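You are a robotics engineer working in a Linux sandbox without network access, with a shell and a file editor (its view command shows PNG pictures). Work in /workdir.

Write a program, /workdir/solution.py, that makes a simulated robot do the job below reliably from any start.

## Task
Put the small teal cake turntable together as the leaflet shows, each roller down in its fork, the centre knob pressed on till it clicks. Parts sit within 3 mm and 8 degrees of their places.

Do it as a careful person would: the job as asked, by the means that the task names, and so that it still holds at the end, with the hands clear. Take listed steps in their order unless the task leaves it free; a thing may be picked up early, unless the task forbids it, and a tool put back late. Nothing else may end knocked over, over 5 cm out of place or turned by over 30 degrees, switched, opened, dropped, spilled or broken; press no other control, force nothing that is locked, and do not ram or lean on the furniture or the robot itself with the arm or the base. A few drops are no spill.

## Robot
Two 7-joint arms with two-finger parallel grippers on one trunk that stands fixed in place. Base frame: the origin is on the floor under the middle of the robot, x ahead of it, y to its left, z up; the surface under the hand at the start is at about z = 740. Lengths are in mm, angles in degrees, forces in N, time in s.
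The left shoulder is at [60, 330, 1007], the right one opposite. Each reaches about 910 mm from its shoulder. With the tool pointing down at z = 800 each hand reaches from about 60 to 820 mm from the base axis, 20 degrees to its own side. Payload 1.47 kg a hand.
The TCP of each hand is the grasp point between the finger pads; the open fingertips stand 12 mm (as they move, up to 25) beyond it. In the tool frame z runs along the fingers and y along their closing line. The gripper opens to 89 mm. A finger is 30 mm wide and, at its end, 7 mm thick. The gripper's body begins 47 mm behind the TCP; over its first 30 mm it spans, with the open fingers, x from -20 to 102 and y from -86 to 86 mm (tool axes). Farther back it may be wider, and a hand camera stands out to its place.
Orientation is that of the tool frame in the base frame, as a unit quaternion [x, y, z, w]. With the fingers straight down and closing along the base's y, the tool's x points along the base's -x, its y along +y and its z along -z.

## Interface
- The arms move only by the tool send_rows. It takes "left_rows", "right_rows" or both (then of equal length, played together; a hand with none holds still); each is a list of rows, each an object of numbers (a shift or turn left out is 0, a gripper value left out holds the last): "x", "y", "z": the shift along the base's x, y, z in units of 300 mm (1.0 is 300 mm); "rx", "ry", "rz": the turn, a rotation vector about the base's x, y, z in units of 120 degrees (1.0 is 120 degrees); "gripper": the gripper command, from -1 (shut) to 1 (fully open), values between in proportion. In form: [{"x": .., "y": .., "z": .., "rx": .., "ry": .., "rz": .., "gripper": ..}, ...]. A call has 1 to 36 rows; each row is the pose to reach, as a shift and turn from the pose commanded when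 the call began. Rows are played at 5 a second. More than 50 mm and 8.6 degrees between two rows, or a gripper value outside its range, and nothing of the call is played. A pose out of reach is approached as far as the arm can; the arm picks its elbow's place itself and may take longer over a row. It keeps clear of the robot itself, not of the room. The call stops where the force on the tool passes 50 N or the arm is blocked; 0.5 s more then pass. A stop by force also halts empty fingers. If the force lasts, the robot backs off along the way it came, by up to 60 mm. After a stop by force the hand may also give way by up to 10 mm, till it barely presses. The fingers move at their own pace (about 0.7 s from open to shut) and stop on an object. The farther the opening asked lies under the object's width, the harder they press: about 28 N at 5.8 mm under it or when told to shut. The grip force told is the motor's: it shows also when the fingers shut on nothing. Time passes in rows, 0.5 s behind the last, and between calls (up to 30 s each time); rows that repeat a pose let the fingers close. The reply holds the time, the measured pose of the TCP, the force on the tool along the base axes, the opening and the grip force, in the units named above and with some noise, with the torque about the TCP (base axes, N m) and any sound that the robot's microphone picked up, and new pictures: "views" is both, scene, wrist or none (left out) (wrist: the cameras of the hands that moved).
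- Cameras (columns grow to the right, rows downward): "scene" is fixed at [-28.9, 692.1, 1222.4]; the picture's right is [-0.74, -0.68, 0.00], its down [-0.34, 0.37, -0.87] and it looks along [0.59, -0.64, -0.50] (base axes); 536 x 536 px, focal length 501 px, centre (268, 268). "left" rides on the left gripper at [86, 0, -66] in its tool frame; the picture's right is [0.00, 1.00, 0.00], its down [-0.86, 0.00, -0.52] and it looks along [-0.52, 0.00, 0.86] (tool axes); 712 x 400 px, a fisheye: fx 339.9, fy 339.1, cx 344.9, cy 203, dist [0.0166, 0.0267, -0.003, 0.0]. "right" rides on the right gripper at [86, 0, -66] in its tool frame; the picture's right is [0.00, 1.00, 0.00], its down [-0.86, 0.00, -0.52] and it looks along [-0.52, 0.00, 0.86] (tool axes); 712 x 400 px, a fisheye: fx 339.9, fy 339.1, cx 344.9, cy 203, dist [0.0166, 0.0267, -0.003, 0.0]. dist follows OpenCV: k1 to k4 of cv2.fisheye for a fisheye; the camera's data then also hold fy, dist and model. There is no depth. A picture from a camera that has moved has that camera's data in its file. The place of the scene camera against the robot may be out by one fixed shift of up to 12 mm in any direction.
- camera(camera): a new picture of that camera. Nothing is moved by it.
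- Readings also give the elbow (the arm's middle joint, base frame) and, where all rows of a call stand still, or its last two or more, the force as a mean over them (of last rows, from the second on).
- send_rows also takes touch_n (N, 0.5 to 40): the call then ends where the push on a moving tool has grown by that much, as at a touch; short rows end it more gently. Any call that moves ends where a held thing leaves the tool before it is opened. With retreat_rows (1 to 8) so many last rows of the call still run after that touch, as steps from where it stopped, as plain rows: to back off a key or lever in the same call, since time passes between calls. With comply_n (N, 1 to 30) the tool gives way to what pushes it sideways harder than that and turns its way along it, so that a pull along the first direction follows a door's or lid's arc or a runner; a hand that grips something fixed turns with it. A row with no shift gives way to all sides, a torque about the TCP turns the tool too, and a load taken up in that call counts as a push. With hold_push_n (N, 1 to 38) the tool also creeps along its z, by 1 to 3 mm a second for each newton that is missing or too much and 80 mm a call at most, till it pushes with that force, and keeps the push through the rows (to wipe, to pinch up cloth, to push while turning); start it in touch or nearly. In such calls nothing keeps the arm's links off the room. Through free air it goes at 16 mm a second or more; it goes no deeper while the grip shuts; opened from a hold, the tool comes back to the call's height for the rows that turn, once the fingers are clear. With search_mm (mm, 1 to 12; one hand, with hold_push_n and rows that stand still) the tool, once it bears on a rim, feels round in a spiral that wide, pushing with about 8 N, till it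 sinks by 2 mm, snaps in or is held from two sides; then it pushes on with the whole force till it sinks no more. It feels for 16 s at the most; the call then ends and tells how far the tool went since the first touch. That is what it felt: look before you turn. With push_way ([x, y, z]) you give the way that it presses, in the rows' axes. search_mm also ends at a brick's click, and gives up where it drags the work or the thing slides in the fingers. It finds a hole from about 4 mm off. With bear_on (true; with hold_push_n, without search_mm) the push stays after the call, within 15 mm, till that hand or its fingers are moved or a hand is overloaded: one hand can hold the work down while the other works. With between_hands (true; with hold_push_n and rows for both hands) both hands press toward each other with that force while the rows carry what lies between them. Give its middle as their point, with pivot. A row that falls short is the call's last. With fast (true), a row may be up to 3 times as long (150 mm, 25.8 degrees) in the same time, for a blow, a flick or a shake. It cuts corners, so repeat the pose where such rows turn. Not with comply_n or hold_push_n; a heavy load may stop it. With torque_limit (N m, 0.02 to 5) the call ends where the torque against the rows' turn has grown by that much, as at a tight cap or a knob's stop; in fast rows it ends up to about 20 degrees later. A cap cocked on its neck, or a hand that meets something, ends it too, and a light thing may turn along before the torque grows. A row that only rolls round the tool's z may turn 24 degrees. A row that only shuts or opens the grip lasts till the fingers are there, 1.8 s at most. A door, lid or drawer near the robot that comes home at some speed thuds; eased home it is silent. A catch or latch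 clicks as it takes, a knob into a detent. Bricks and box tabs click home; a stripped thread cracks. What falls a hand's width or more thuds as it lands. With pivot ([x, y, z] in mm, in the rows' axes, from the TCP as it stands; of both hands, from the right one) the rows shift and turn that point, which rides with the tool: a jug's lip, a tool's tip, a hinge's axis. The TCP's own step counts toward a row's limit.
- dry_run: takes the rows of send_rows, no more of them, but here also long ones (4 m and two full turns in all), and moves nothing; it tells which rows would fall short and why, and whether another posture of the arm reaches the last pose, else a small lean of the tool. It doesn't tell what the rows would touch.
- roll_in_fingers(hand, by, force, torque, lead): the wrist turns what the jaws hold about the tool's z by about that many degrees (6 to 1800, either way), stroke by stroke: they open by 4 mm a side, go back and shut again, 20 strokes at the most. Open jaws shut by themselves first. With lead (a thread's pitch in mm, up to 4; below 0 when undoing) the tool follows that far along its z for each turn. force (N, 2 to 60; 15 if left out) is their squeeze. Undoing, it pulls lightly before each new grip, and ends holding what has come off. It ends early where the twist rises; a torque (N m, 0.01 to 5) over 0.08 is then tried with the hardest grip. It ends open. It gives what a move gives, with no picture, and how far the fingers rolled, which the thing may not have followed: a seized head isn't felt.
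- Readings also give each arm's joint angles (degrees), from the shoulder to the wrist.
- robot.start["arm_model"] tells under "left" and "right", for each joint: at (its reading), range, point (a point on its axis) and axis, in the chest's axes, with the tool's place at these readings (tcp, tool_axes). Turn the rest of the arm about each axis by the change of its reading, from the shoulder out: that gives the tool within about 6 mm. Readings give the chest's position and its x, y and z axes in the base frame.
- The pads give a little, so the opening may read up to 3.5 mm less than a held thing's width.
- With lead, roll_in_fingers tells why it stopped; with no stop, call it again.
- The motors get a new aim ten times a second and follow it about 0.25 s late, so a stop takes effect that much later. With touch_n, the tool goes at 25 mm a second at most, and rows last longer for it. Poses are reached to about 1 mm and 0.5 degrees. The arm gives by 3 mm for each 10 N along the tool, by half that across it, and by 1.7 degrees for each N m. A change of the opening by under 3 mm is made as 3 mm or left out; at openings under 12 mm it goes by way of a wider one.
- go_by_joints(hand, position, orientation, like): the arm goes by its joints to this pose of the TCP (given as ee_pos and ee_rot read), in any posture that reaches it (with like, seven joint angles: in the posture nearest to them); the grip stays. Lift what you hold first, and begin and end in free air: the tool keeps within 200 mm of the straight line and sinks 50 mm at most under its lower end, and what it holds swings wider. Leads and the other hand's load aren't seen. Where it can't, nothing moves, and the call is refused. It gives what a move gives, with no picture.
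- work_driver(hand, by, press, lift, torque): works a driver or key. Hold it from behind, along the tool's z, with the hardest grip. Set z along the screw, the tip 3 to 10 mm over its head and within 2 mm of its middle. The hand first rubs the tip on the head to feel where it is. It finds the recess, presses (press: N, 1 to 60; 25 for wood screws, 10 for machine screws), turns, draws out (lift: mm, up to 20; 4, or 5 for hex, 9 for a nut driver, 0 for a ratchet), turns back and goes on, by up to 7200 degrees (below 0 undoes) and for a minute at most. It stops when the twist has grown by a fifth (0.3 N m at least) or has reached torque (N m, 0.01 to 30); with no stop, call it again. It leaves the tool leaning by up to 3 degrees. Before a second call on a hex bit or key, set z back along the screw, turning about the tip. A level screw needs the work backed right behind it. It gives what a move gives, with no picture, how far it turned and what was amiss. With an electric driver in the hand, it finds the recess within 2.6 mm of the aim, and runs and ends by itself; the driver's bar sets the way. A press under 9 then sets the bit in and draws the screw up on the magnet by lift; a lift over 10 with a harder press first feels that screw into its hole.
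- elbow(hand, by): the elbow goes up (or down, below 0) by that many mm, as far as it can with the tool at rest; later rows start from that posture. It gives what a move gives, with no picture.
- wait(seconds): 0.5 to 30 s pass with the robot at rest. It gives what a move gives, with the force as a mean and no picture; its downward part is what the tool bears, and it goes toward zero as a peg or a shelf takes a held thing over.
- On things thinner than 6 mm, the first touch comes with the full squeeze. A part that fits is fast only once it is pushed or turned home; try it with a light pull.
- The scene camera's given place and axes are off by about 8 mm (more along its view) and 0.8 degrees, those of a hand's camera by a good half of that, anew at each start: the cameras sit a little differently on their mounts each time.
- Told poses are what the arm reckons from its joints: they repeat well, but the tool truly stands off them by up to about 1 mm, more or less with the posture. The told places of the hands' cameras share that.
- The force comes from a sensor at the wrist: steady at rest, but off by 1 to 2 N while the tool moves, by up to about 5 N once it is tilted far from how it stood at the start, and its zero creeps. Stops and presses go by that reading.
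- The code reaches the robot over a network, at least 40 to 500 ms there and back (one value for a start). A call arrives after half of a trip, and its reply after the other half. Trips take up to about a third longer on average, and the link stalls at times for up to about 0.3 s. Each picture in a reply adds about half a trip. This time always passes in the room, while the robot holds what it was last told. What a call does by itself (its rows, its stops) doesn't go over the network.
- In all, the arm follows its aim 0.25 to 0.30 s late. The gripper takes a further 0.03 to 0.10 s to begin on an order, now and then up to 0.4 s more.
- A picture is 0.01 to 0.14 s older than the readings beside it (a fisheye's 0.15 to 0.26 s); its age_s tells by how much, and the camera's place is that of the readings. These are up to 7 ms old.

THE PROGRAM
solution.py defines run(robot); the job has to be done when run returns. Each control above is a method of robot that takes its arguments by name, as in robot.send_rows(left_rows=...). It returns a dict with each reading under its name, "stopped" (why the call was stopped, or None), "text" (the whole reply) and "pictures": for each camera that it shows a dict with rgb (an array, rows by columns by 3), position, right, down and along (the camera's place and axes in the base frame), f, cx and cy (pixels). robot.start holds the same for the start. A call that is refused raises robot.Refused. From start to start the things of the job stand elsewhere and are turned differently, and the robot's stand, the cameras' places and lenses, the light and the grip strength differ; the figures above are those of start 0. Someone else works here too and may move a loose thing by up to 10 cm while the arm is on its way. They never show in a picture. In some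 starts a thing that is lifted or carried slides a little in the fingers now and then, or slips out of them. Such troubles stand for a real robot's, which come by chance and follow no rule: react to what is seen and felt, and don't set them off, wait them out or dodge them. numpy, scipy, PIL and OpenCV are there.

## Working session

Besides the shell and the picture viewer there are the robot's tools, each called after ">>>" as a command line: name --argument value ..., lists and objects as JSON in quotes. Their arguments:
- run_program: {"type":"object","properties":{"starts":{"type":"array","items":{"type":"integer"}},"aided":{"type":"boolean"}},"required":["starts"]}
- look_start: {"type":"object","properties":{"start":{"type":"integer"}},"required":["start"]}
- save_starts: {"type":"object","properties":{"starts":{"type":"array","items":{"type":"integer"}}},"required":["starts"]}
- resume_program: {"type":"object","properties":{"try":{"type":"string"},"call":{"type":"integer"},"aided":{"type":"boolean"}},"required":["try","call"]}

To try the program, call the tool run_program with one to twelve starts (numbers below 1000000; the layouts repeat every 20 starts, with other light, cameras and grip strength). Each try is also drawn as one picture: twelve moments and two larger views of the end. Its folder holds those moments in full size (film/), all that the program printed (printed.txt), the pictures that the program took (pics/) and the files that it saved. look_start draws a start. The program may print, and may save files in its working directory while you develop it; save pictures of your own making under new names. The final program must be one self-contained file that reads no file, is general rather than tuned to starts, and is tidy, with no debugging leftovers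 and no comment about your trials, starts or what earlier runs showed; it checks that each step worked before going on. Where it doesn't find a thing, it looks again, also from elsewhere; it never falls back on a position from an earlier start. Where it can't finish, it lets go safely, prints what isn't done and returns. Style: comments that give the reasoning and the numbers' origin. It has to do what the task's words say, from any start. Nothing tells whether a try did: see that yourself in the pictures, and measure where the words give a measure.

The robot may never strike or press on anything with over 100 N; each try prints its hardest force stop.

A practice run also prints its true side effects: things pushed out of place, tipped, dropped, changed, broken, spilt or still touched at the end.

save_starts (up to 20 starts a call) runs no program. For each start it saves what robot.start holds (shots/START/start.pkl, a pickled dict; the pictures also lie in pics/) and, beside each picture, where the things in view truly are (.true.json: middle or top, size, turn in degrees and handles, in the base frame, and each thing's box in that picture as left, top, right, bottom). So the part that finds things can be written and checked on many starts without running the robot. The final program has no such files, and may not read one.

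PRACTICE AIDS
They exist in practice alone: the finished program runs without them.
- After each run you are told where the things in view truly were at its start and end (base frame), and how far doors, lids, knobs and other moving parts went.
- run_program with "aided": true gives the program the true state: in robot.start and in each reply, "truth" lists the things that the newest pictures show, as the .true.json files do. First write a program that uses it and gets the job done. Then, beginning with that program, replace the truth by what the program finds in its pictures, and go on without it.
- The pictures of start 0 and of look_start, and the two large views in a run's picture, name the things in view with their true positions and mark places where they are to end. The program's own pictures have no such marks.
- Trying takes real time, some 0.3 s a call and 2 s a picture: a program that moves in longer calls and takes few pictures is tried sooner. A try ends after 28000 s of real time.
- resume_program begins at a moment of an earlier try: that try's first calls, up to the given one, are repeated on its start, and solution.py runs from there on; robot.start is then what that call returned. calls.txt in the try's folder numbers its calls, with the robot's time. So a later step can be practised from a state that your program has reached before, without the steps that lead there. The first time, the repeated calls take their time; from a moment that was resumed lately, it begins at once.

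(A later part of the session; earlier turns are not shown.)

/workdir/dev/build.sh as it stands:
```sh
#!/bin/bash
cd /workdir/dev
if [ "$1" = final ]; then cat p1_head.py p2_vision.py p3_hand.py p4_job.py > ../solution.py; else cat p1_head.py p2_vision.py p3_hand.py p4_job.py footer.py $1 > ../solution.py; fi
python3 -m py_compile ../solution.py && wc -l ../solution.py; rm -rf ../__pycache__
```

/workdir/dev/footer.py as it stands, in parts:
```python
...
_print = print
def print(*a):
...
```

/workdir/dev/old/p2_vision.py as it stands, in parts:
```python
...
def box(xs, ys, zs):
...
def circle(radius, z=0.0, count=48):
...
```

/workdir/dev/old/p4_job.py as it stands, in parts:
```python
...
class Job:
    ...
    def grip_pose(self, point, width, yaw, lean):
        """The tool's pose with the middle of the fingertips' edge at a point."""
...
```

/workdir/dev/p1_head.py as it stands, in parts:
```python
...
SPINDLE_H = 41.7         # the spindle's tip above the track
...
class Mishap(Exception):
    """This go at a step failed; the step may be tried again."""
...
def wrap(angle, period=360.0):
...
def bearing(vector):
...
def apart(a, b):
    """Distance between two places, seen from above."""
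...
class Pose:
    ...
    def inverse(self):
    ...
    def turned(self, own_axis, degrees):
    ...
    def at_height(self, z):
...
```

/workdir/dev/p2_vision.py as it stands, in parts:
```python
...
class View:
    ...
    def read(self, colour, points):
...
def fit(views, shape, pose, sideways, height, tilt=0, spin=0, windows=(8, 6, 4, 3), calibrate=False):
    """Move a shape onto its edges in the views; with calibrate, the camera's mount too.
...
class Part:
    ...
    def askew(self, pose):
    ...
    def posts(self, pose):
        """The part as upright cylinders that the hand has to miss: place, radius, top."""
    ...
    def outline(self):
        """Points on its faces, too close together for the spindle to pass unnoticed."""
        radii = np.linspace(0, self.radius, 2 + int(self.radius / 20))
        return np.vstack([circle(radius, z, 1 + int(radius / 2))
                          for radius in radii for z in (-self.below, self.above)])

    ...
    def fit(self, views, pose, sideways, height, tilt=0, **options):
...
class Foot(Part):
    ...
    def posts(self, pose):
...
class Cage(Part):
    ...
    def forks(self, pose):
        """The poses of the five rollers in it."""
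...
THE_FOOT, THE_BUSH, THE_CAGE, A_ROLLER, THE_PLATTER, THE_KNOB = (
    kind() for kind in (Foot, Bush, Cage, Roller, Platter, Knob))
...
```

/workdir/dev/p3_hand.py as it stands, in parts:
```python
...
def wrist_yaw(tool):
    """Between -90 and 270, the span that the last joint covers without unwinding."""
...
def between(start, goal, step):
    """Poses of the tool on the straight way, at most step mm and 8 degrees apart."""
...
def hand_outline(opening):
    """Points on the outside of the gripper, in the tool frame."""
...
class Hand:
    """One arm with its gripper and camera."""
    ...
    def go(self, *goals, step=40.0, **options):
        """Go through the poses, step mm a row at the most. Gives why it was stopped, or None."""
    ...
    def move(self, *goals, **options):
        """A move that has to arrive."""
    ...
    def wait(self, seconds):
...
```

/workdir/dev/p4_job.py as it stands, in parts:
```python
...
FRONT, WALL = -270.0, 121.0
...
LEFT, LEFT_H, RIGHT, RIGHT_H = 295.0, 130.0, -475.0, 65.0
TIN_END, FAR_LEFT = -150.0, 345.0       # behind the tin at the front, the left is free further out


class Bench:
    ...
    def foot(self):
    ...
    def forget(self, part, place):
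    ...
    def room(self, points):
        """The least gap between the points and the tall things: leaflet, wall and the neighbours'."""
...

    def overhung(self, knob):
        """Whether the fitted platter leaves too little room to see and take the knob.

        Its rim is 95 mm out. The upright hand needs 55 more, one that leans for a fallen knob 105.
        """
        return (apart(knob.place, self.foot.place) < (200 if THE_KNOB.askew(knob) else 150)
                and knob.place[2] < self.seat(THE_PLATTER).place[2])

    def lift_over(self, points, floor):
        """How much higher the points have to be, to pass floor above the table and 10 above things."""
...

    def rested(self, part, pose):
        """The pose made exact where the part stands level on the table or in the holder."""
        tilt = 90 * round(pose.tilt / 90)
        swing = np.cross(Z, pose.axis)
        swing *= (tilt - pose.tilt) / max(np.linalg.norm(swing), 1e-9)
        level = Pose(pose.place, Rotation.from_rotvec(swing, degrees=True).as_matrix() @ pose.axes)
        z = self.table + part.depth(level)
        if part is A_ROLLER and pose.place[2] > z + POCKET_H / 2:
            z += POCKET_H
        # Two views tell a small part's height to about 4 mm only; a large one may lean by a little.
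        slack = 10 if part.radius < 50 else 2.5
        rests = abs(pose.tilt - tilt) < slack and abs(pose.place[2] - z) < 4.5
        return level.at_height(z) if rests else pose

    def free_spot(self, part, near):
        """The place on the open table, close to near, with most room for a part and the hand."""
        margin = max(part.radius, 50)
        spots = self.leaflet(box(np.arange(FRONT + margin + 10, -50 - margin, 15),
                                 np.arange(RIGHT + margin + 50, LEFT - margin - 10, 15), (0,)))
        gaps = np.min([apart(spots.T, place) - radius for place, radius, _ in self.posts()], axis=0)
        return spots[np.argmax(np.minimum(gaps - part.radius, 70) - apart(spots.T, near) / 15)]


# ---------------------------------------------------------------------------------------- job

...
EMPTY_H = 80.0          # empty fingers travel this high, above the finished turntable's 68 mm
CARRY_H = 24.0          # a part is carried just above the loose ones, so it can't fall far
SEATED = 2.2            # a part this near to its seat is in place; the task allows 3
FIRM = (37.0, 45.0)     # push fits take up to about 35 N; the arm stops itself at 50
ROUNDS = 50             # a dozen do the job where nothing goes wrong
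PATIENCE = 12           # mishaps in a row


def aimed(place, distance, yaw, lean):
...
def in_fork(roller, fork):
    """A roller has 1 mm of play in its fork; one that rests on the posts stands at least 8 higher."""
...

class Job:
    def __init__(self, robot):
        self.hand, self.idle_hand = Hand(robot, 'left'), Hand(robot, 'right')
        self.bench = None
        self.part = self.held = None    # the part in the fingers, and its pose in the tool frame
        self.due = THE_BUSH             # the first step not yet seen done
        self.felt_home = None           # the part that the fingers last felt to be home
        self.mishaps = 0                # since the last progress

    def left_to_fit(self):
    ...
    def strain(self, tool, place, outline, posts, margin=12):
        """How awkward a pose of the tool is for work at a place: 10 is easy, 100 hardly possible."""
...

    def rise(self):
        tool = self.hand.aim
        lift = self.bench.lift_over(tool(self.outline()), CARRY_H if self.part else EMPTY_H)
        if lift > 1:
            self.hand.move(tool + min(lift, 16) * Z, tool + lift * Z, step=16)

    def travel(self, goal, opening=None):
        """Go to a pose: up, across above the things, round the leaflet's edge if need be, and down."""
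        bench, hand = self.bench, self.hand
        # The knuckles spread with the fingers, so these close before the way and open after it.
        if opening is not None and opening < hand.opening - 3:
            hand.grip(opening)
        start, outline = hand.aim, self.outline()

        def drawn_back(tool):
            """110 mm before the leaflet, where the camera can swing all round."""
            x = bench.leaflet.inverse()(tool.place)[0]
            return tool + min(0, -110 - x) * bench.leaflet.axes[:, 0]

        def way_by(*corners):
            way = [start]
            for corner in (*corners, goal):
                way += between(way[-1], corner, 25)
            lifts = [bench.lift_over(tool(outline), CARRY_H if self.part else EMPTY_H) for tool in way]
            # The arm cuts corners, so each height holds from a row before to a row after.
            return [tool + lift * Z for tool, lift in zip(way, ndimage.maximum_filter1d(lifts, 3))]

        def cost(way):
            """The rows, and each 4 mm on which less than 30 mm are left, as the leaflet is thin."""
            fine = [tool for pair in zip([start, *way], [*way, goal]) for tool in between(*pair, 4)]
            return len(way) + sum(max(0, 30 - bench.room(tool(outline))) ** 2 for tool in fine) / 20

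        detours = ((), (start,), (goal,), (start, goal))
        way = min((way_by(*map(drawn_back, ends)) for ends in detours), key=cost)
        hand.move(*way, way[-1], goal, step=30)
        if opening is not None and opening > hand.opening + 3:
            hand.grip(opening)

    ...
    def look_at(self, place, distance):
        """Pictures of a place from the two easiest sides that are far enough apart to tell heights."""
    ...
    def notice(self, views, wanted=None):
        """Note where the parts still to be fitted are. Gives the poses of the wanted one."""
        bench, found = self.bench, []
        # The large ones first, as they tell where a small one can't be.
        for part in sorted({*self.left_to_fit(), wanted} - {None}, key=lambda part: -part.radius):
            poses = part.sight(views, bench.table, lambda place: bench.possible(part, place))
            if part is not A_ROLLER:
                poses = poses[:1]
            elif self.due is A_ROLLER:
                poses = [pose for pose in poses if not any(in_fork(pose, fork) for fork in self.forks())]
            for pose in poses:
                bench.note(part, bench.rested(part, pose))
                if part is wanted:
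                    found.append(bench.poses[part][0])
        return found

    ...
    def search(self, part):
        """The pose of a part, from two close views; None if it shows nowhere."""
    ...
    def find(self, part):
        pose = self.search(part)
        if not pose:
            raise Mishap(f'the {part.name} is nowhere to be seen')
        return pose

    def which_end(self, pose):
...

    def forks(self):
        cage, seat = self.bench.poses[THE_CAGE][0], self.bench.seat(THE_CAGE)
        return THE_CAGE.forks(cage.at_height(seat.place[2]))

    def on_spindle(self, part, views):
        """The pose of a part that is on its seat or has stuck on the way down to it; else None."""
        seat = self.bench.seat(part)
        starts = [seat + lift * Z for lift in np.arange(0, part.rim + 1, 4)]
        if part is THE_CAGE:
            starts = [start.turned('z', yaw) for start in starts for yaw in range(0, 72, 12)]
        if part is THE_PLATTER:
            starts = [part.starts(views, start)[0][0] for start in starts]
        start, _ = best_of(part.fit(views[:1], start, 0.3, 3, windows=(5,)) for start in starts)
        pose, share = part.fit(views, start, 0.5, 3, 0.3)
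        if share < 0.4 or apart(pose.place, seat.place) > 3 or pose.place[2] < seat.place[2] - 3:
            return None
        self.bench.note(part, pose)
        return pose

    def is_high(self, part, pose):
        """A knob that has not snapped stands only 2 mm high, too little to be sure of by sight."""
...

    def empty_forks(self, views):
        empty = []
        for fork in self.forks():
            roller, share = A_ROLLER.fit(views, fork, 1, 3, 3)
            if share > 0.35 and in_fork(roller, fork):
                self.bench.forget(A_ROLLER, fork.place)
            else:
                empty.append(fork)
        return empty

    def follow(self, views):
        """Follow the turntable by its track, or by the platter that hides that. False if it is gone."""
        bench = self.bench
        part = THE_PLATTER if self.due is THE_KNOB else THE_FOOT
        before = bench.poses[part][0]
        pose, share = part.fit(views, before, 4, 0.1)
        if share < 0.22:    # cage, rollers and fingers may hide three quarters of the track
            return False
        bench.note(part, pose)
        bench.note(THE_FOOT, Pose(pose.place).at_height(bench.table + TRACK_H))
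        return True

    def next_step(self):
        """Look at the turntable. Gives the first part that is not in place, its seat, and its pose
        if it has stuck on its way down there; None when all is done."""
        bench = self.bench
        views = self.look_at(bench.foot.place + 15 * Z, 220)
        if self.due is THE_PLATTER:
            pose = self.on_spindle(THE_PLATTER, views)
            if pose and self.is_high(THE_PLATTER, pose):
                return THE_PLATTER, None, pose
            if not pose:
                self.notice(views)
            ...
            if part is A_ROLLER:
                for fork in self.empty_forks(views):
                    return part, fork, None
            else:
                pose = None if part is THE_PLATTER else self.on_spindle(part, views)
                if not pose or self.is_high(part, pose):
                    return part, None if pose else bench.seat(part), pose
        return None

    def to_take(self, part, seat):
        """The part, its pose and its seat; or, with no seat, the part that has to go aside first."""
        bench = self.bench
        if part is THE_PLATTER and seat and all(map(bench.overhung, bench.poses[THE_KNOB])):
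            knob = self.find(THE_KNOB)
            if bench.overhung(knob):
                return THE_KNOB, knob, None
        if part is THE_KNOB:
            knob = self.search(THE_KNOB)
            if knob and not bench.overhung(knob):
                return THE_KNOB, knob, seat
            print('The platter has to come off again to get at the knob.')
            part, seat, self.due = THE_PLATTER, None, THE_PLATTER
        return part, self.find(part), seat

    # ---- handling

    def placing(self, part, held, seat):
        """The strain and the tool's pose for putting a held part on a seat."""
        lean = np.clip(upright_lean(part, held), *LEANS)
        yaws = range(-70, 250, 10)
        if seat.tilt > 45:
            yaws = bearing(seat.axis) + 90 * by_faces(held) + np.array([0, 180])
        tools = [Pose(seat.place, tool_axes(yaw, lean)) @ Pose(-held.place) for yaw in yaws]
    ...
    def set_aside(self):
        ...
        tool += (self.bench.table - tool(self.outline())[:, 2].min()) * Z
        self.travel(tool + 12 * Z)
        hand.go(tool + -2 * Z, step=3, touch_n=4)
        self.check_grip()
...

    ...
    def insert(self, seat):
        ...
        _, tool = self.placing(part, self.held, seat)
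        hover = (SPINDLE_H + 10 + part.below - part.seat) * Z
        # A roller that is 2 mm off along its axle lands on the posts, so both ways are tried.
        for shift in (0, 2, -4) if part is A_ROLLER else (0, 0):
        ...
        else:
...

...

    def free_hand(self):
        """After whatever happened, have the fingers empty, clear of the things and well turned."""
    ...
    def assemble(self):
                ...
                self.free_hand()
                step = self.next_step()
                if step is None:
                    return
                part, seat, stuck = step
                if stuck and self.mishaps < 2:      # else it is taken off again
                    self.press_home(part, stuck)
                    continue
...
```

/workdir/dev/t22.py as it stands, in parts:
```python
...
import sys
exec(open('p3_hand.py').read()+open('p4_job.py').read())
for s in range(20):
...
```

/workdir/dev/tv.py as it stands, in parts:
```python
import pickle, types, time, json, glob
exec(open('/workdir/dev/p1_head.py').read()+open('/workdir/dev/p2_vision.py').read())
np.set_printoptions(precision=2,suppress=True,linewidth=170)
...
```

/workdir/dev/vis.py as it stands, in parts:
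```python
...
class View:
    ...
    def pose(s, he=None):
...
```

View /tmp/a.png

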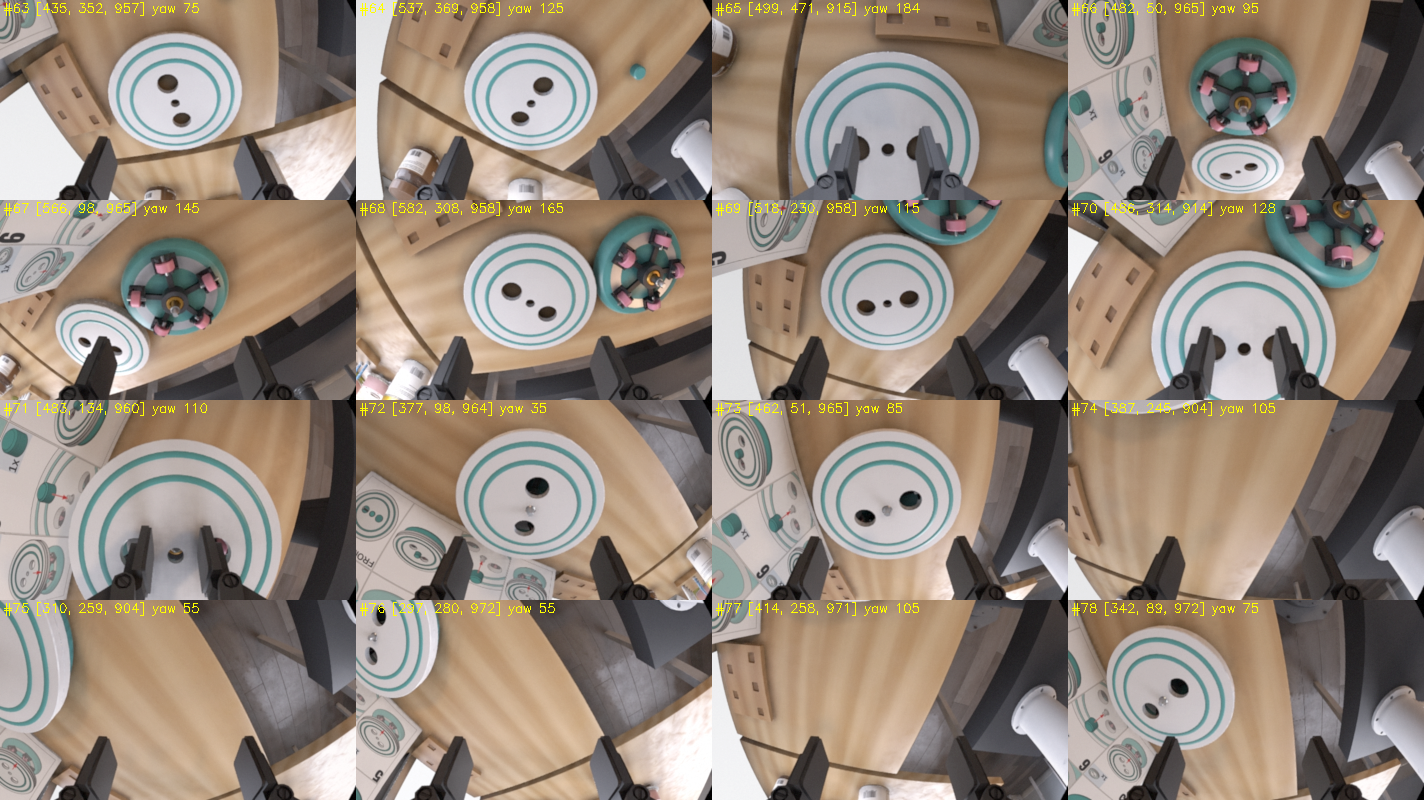

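```bash
cd /workdir; cat > dev/ex26.py <<'E'


def run(robot):
    hand = Hand(robot, 'left')
    _print(hand.pose.place, round(wrist_yaw(hand.pose)), hand.opening, robot.start['time'])
    for k in range(12):
        r = robot.camera(camera='left' if k % 2 == 0 else 'scene')
        _print(r.get('time'), end=' ')
    hand.wait(3)
    robot.camera(camera='left'); robot.camera(camera='scene')
E
dev/build.sh ex26.py; sed -n 186,192p runs/031_start106/calls.txt
```

```text
1511 ../solution.py
186 345.0 s send_rows
187 347.1 s send_rows
188 348.4 s send_rows
189 349.8 s send_rows
190 353.9 s send_rows
191 356.8 s wait
192 359.2 s send_rows
```

>>> resume_program --try "031_start106" --call 190

```text
start 106: the program ran to its end; ended at 366 s after 15 calls; force stops 0; side effects: none; picture: runs/032_start106/film.png
truly, at the start (base frame, mm): turntable foot middle [469.0, 117.0, 771.0], turned -84.0 degrees; bronze bush middle [489.0, 2.0, 749.0], turned 95.0 degrees; roller cage middle [440.0, -104.0, 749.0], turned -97.0 degrees; turntable roller middle [610.0, 454.0, 759.0], turned -105.0 degrees; turntable roller middle [596.0, 402.0, 759.0], turned -105.0 degrees; turntable roller middle [582.0, 350.0, 759.0], turned -105.0 degrees; turntable roller middle [659.0, 413.0, 759.0], turned -105.0 degrees; turntable roller middle [645.0, 361.0, 759.0], turned -105.0 degrees; small platter middle [418.0, 364.0, 749.0], turned -89.0 degrees; centre knob middle [340.0, 145.0, 747.0], turned -155.0 degrees; turntable leaflet middle [658.0, 23.0, 883.0], turned -87.0 degrees; roller holder middle [624.0, 395.0, 746.0], turned -105.0 degrees; cocoa tin middle [332.0, 630.0, 804.0], turned -90.0 degrees; choc spread jar middle [572.0, 680.0, 796.0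], turned -90.0 degrees; silicone seal middle [495.0, -279.0, 784.0], turned -90.0 degrees; nozzle holder middle [495.0, -315.0, 762.0], turned -90.0 degrees
truly, at the end (base frame, mm): turntable foot middle [469.0, 117.0, 771.0], turned -84.0 degrees; bronze bush middle [468.0, 117.0, 769.0], turned 164.0 degrees; roller cage middle [468.0, 115.0, 769.0], turned -81.0 degrees; turntable roller middle [610.0, 454.0, 759.0], turned -105.0 degrees; turntable roller middle [194.0, -112.0, 57.0], turned 97.0 degrees; turntable roller middle [491.0, 163.0, 771.0], turned -26.0 degrees; turntable roller middle [659.0, 413.0, 759.0], turned -105.0 degrees; turntable roller middle [431.0, 154.0, 771.0], turned 46.0 degrees; small platter middle [418.0, 364.0, 749.0], turned -89.0 degrees; centre knob middle [340.0, 145.0, 747.0], turned -155.0 degrees; turntable leaflet middle [658.0, 23.0, 883.0], turned -87.0 degrees; finger grip middle [365.0, -480.0, 753.0], turned -90.0 degrees; nozzle ring middle [385.0, -360.0, 751.0], turned -90.0 degrees; star nozzle middle [495.0, -349.0, 774.0], turned -90.0 degrees; syringe stand middle [490.0, -480.0, 772.0], turned -90.0 degrees; silicone seal middle [495.0, -279.0, 784.0], turned -90.0 degrees
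[420.   92.7 847.9] 117 5.3 353.9
None None None None None None None None None None None None
```

```bash
cd /workdir/runs/032_start106/pics; ls | grep png | tr '\n' ' '; python3 - <<'E'
import cv2,glob,numpy as np
L=sorted(glob.glob('*_left.png')); S=sorted(glob.glob('*_scene.png'))
a=[cv2.resize(cv2.imread(f),None,fx=.6,fy=.6,interpolation=cv2.INTER_AREA) for f in L[-7:-1]]
im=np.vstack([np.hstack(a[:3]),np.hstack(a[3:])]); cv2.imwrite('/tmp/a.png',(255*(im/255)**.7).astype(np.uint8))
E
```

```text
228_left.png 229_scene.png 230_left.png 231_scene.png 232_left.png 233_scene.png 234_left.png 235_scene.png 236_left.png 237_scene.png 238_left.png 239_scene.png 241_left.png 242_scene.png 
```

View /tmp/a.png

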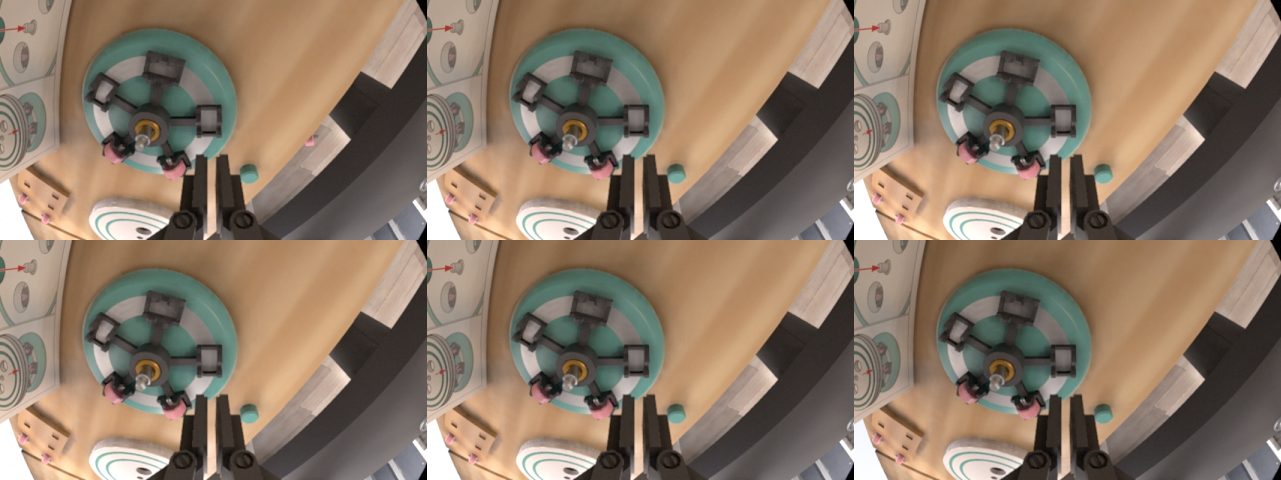

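```bash
cd /workdir/dev
cp p4_job.py p4_v031.py; cp p2_vision.py p2_v031.py; python3 - <<'E'
def sub(f, a, b):
    s=open(f).read(); assert s.count(a)==1, (s.count(a), a); open(f,'w').write(s.replace(a,b))
f='p4_job.py'
sub(f,"""TIN_END, FAR_LEFT = -150.0, 345.0       # behind the tin at the front, the left is free further out
""","""TIN_END, FAR_LEFT = -150.0, 345.0       # behind the tin at the front, the left is free further out
HOLDER_FRONT, HOLDER_H = -75.0, 12.0    # the rollers' holder stands left of the leaflet
""")
s=open(f).read()
a=s.index("    def overhung(self, knob):"); b=s.index("    def rested(self, part, pose):")
s=s[:a]+'''    def lift_over(self, points, floor, above, around):
        """How much higher the points have to be, to pass floor above the table and clear all things."""
        x, y, z = self.leaflet.inverse()(points).T
        on_holder = (x > HOLDER_FRONT) & (y > -around)
        lifts = [top + above - points[apart(points.T, place) < radius + around, 2].min(initial=np.inf)
                 for place, radius, top in self.posts()]
        return max(floor - z.min(), HOLDER_H + above - z[on_holder].min(initial=np.inf), *lifts)

'''+s[b:]
a=s.index("    def free_spot(self, part, near):"); b=s.index("# ---------------------------------------------------------------------------------------- job")
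s=s[:a]+'''    def platter_way(self):
        """Places of the platter's middle on its way to the spindle."""
        return [place for pose in self.poses[THE_PLATTER]
                for place in np.linspace(pose.place, self.foot.place, 5)[1:]]

    def free_spot(self, part, near):
        """The place on the open table, close to near, with most room for a part and the hand."""
        margin = max(part.radius, 50)
        spots = self.leaflet(box(np.arange(FRONT + margin + 10, -50 - margin, 15),
                                 np.arange(RIGHT + margin + 30, LEFT - margin - 10, 15), (0,)))
        taken = [(place, radius) for place, radius, _ in self.posts(but=near)]
        if part is THE_KNOB:
            taken += [(place, THE_FOOT.radius) for place in self.platter_way()]
        gaps = np.min([apart(spots.T, place) - radius for place, radius in taken], axis=0)
        return spots[np.argmax(np.minimum(gaps - part.radius, 70) - apart(spots.T, near) / 15)]


'''+s[b:]
open(f,'w').write(s)
sub(f,"""CARRY_H = 24.0          # a part is carried just above the loose ones, so it can't fall far
""","""# Most parts are round and would roll off the narrow table after a fall. So they are carried just
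# above whatever is beneath them, slowly, and the rollers only to the side away from the front edge.
CARRY_H = 6.0
CARRY_STEP = 10.0       # to a row: 50 mm a second
LOADING_SIDE = 35.0     # the bearing from the spindle at which a fork gets its roller
""")
sub(f,"ROUNDS = 50             # a dozen do the job where nothing goes wrong\nPATIENCE = 12           # mishaps in a row\n",
"ROUNDS = 50             # a dozen do the job where nothing goes wrong\nPATIENCE = 12           # mishaps in a row\nSEARCHES = 4            # of the whole table, in vain\n")
sub(f,"""        self.mishaps = 0                # since the last progress
""","""        self.filled = []                # the forks last seen with a roller
        self.mishaps = 0                # since the last progress
        self.vain_searches = 0
""")
sub(f,"""    def rise(self):
        tool = self.hand.aim
        lift = self.bench.lift_over(tool(self.outline()), CARRY_H if self.part else EMPTY_H)
        if lift > 1:
            self.hand.move(tool + min(lift, 16) * Z, tool + lift * Z, step=16)
""","""    def lift(self, tool, outline):
        \"\"\"How far a pose of the tool lies under the height for travelling.\"\"\"
        if not self.part:
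            return max(0.0, self.bench.lift_over(tool(outline), EMPTY_H, 10, 20))
        gap = CARRY_H + self.part.radius / 30       # a part may hang 2 degrees off level
        return self.bench.lift_over(tool(outline), gap, gap, 8)

    def rise(self):
        tool = self.hand.aim
        lift = self.lift(tool, self.outline())
        if lift > 1:
            self.hand.move(tool + lift * Z, step=CARRY_STEP if self.part else 16)
""")
sub(f,"""        start, outline = hand.aim, self.outline()
""","""        start, outline, step = hand.aim, self.outline(), CARRY_STEP if self.part else 25
""")
sub(f,"""                way += between(way[-1], corner, 25)
            lifts = [bench.lift_over(tool(outline), CARRY_H if self.part else EMPTY_H) for tool in way]
            # The arm cuts corners, so each height holds from a row before to a row after.
            return [tool + lift * Z for tool, lift in zip(way, ndimage.maximum_filter1d(lifts, 3))]
""","""                way += between(way[-1], corner, step)
            heights = [tool.place[2] + self.lift(tool, outline) for tool in way]
            # The arm cuts corners, so each height holds from a row before to a row after.
            return [tool.at_height(z) for tool, z in zip(way, ndimage.maximum_filter1d(heights, 3))]
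""")
sub(f,"""            \"\"\"The rows, and each 4 mm on which less than 30 mm are left, as the leaflet is thin.\"\"\"
            fine = [tool for pair in zip([start, *way], [*way, goal]) for tool in between(*pair, 4)]
            return len(way) + sum(max(0, 30 - bench.room(tool(outline))) ** 2 for tool in fine) / 20
""","""            \"\"\"Its length, the more so where less than 30 mm are left; in steps that miss no leaflet.\"\"\"
            fine = [tool for pair in zip([start, *way], [*way, goal]) for tool in between(*pair, 4)]
            return sum(4 + max(0, 30 - bench.room(tool(outline))) ** 2 for tool in fine)
""")
sub(f,"hand.move(*way, way[-1], goal, step=30)","hand.move(*way, way[-1], goal, step=1.2 * step)")
sub(f,"""                poses = [pose for pose in poses if not any(in_fork(pose, fork) for fork in self.forks())]
""","""                poses = [pose for pose in poses
                         if all(np.linalg.norm(pose.place - fork.place) > 15 for fork in self.filled)]
""")
sub(f,"""        if not pose:
            raise Mishap(f'the {part.name} is nowhere to be seen')
        return pose
""","""        if pose:
            return pose
        self.vain_searches += 1
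        failure = Mishap if self.vain_searches < SEARCHES else Unfinished
        raise failure(f'the {part.name} is nowhere to be seen')
""")
s=open(f).read()
a=s.index("    def forks(self):\n        cage"); b=s.index("    def on_spindle(")
s=s[:a]+s[b:]
a=s.index("    def empty_forks(self, views):"); b=s.index("    def follow(self, views):")
s=s[:a]+'''    def empty_forks(self, views):
        cage, seat = self.bench.poses[THE_CAGE][0], self.bench.seat(THE_CAGE)
        empty, self.filled = [], []
        for fork in THE_CAGE.forks(cage.at_height(seat.place[2])):
            roller, share = A_ROLLER.fit(views, fork, 1, 3, 3)
            if share > 0.35 and in_fork(roller, fork):
                self.filled.append(fork)
                self.bench.forget(A_ROLLER, fork.place)
            else:
                empty.append(fork)
        return sorted(empty, key=lambda fork: abs(turn_to_load(fork)))

'''+s[b:]
a=s.index("    def to_take(self, part, seat):"); b=s.index("    # ---- handling")
s=s[:a]+'''    def to_take(self, part, seat):
        """The part, its pose and its seat; or, with no seat, the part that has to go aside first.

        The platter's rim is 95 mm out. To see and take the knob beside it, the upright hand needs
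        40 more, and one that leans for a fallen knob 105. Nor is it carried over the knob.
        """
        bench = self.bench
        if part is THE_PLATTER and seat:
            knob = self.find(THE_KNOB)
            in_the_way = any(apart(knob.place, place) < 145 for place in bench.platter_way())
            better_spot = apart(bench.free_spot(THE_KNOB, knob.place), knob.place) > 25
            if THE_KNOB.askew(knob) or (in_the_way and better_spot):
                return THE_KNOB, knob, None
        if part is THE_KNOB:
            knob = self.search(THE_KNOB)
            if knob and (knob.place[2] > bench.seat(THE_PLATTER).place[2] or
                         apart(knob.place, bench.foot.place) > (200 if THE_KNOB.askew(knob) else 135)):
                return THE_KNOB, knob, seat
            print('The platter has to come off again to get at the knob.')
            part, seat, self.due = THE_PLATTER, None, THE_PLATTER
        return part, self.find(part), seat

'''+s[b:]
open(f,'w').write(s)
sub(f,"""class Job:
""","""def turn_to_load(fork):
    return wrap(LOADING_SIDE - bearing(fork.axis))


class Job:
""")
sub(f,"""        views = self.look_at(bench.foot.place + 15 * Z, 220)
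""","""        self.views = views = self.look_at(bench.foot.place + 15 * Z, 220)
""")
sub(f,"        self.travel(tool + 12 * Z)\n","        self.travel(tool + 8 * Z)\n")
sub(f,"""        hover = (SPINDLE_H + 10 + part.below - part.seat) * Z
""","""        hover = self.lift(tool, self.outline()) * Z
""")
sub(f,"""    def free_hand(self):""","""    def turn_cage(self, by):
        \"\"\"Turn the cage where it sits, by its hub, with the fingertips above the rollers' axles.\"\"\"
        hand, seat, opening = self.hand, self.bench.seat(THE_CAGE), THE_CAGE.width + 8
        grip, outline = grip_pose(0, 0, 0, -2, THE_CAGE.width), hand_outline(opening)
        ways = [[seat.turned('z', yaw + done * by) @ grip for done in (0, 0.25, 0.5, 0.75, 1)]
                for yaw in range(-70, 250, 10) if -70 <= yaw + by < 250]
        way = min(ways, key=lambda way: max(self.strain(tool, seat.place, outline, []) for tool in way))
        self.travel(way[0] + 36 * Z, opening)
        if hand.go(way[0], step=4, touch_n=6):
            raise Mishap('the fingers met something beside the hub')
        hand.grip(THE_CAGE.width - 3)
        stopped = hand.go(*way[1:])
        hand.grip(opening)
        self.rise()
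        if stopped:
            raise Mishap(stopped)

    def free_hand(self):""")
sub(f,"""                step = self.next_step()
                if step is None:
""","""                step = self.next_step()
                if step and step[0] is A_ROLLER and abs(turn_to_load(step[1])) > 40:
                    self.turn_cage(turn_to_load(step[1]))
                    step = self.next_step()
                if step is None:
""")
sub(f,"        self.views = views = self.look_at","        views = self.look_at")
sub(f,"""                for fork in self.empty_forks(views):
                    return part, fork, None
            else:
                pose = None if part is THE_PLATTER else self.on_spindle(part, views)
                if not pose or self.is_high(part, pose):
                    return part, None if pose else bench.seat(part), pose
        return None
""","""                seat, pose = next(iter(self.empty_forks(views)), None), None
            else:
                pose = None if part is THE_PLATTER else self.on_spindle(part, views)
                seat = None if pose else bench.seat(part)
            if seat:
                self.notice(views)      # what may lie in the part's way
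                return part, seat, None
            if pose and self.is_high(part, pose):
                return part, None, pose
        return None
""")
sub('p2_vision.py',"circle(radius, z, 1 + int(radius / 2))","circle(radius, z, 1 + int(radius))")
E
grep -n "forks()" p4_job.py; awk 'length>105{print FILENAME": "FNR": "length}' p4_job.py; sed -n '/def notice/,/return found/p' p4_job.py
```

```text
    def notice(self, views, wanted=None):
        """Note where the parts still to be fitted are. Gives the poses of the wanted one."""
        bench, found = self.bench, []
        # The large ones first, as they tell where a small one can't be.
        for part in sorted({*self.left_to_fit(), wanted} - {None}, key=lambda part: -part.radius):
            poses = part.sight(views, bench.table, lambda place: bench.possible(part, place))
            if part is not A_ROLLER:
                poses = poses[:1]
            elif self.due is A_ROLLER:
                poses = [pose for pose in poses
                         if all(np.linalg.norm(pose.place - fork.place) > 15 for fork in self.filled)]
            for pose in poses:
                bench.note(part, bench.rested(part, pose))
                if part is wanted:
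                    found.append(bench.poses[part][0])
        return found
```

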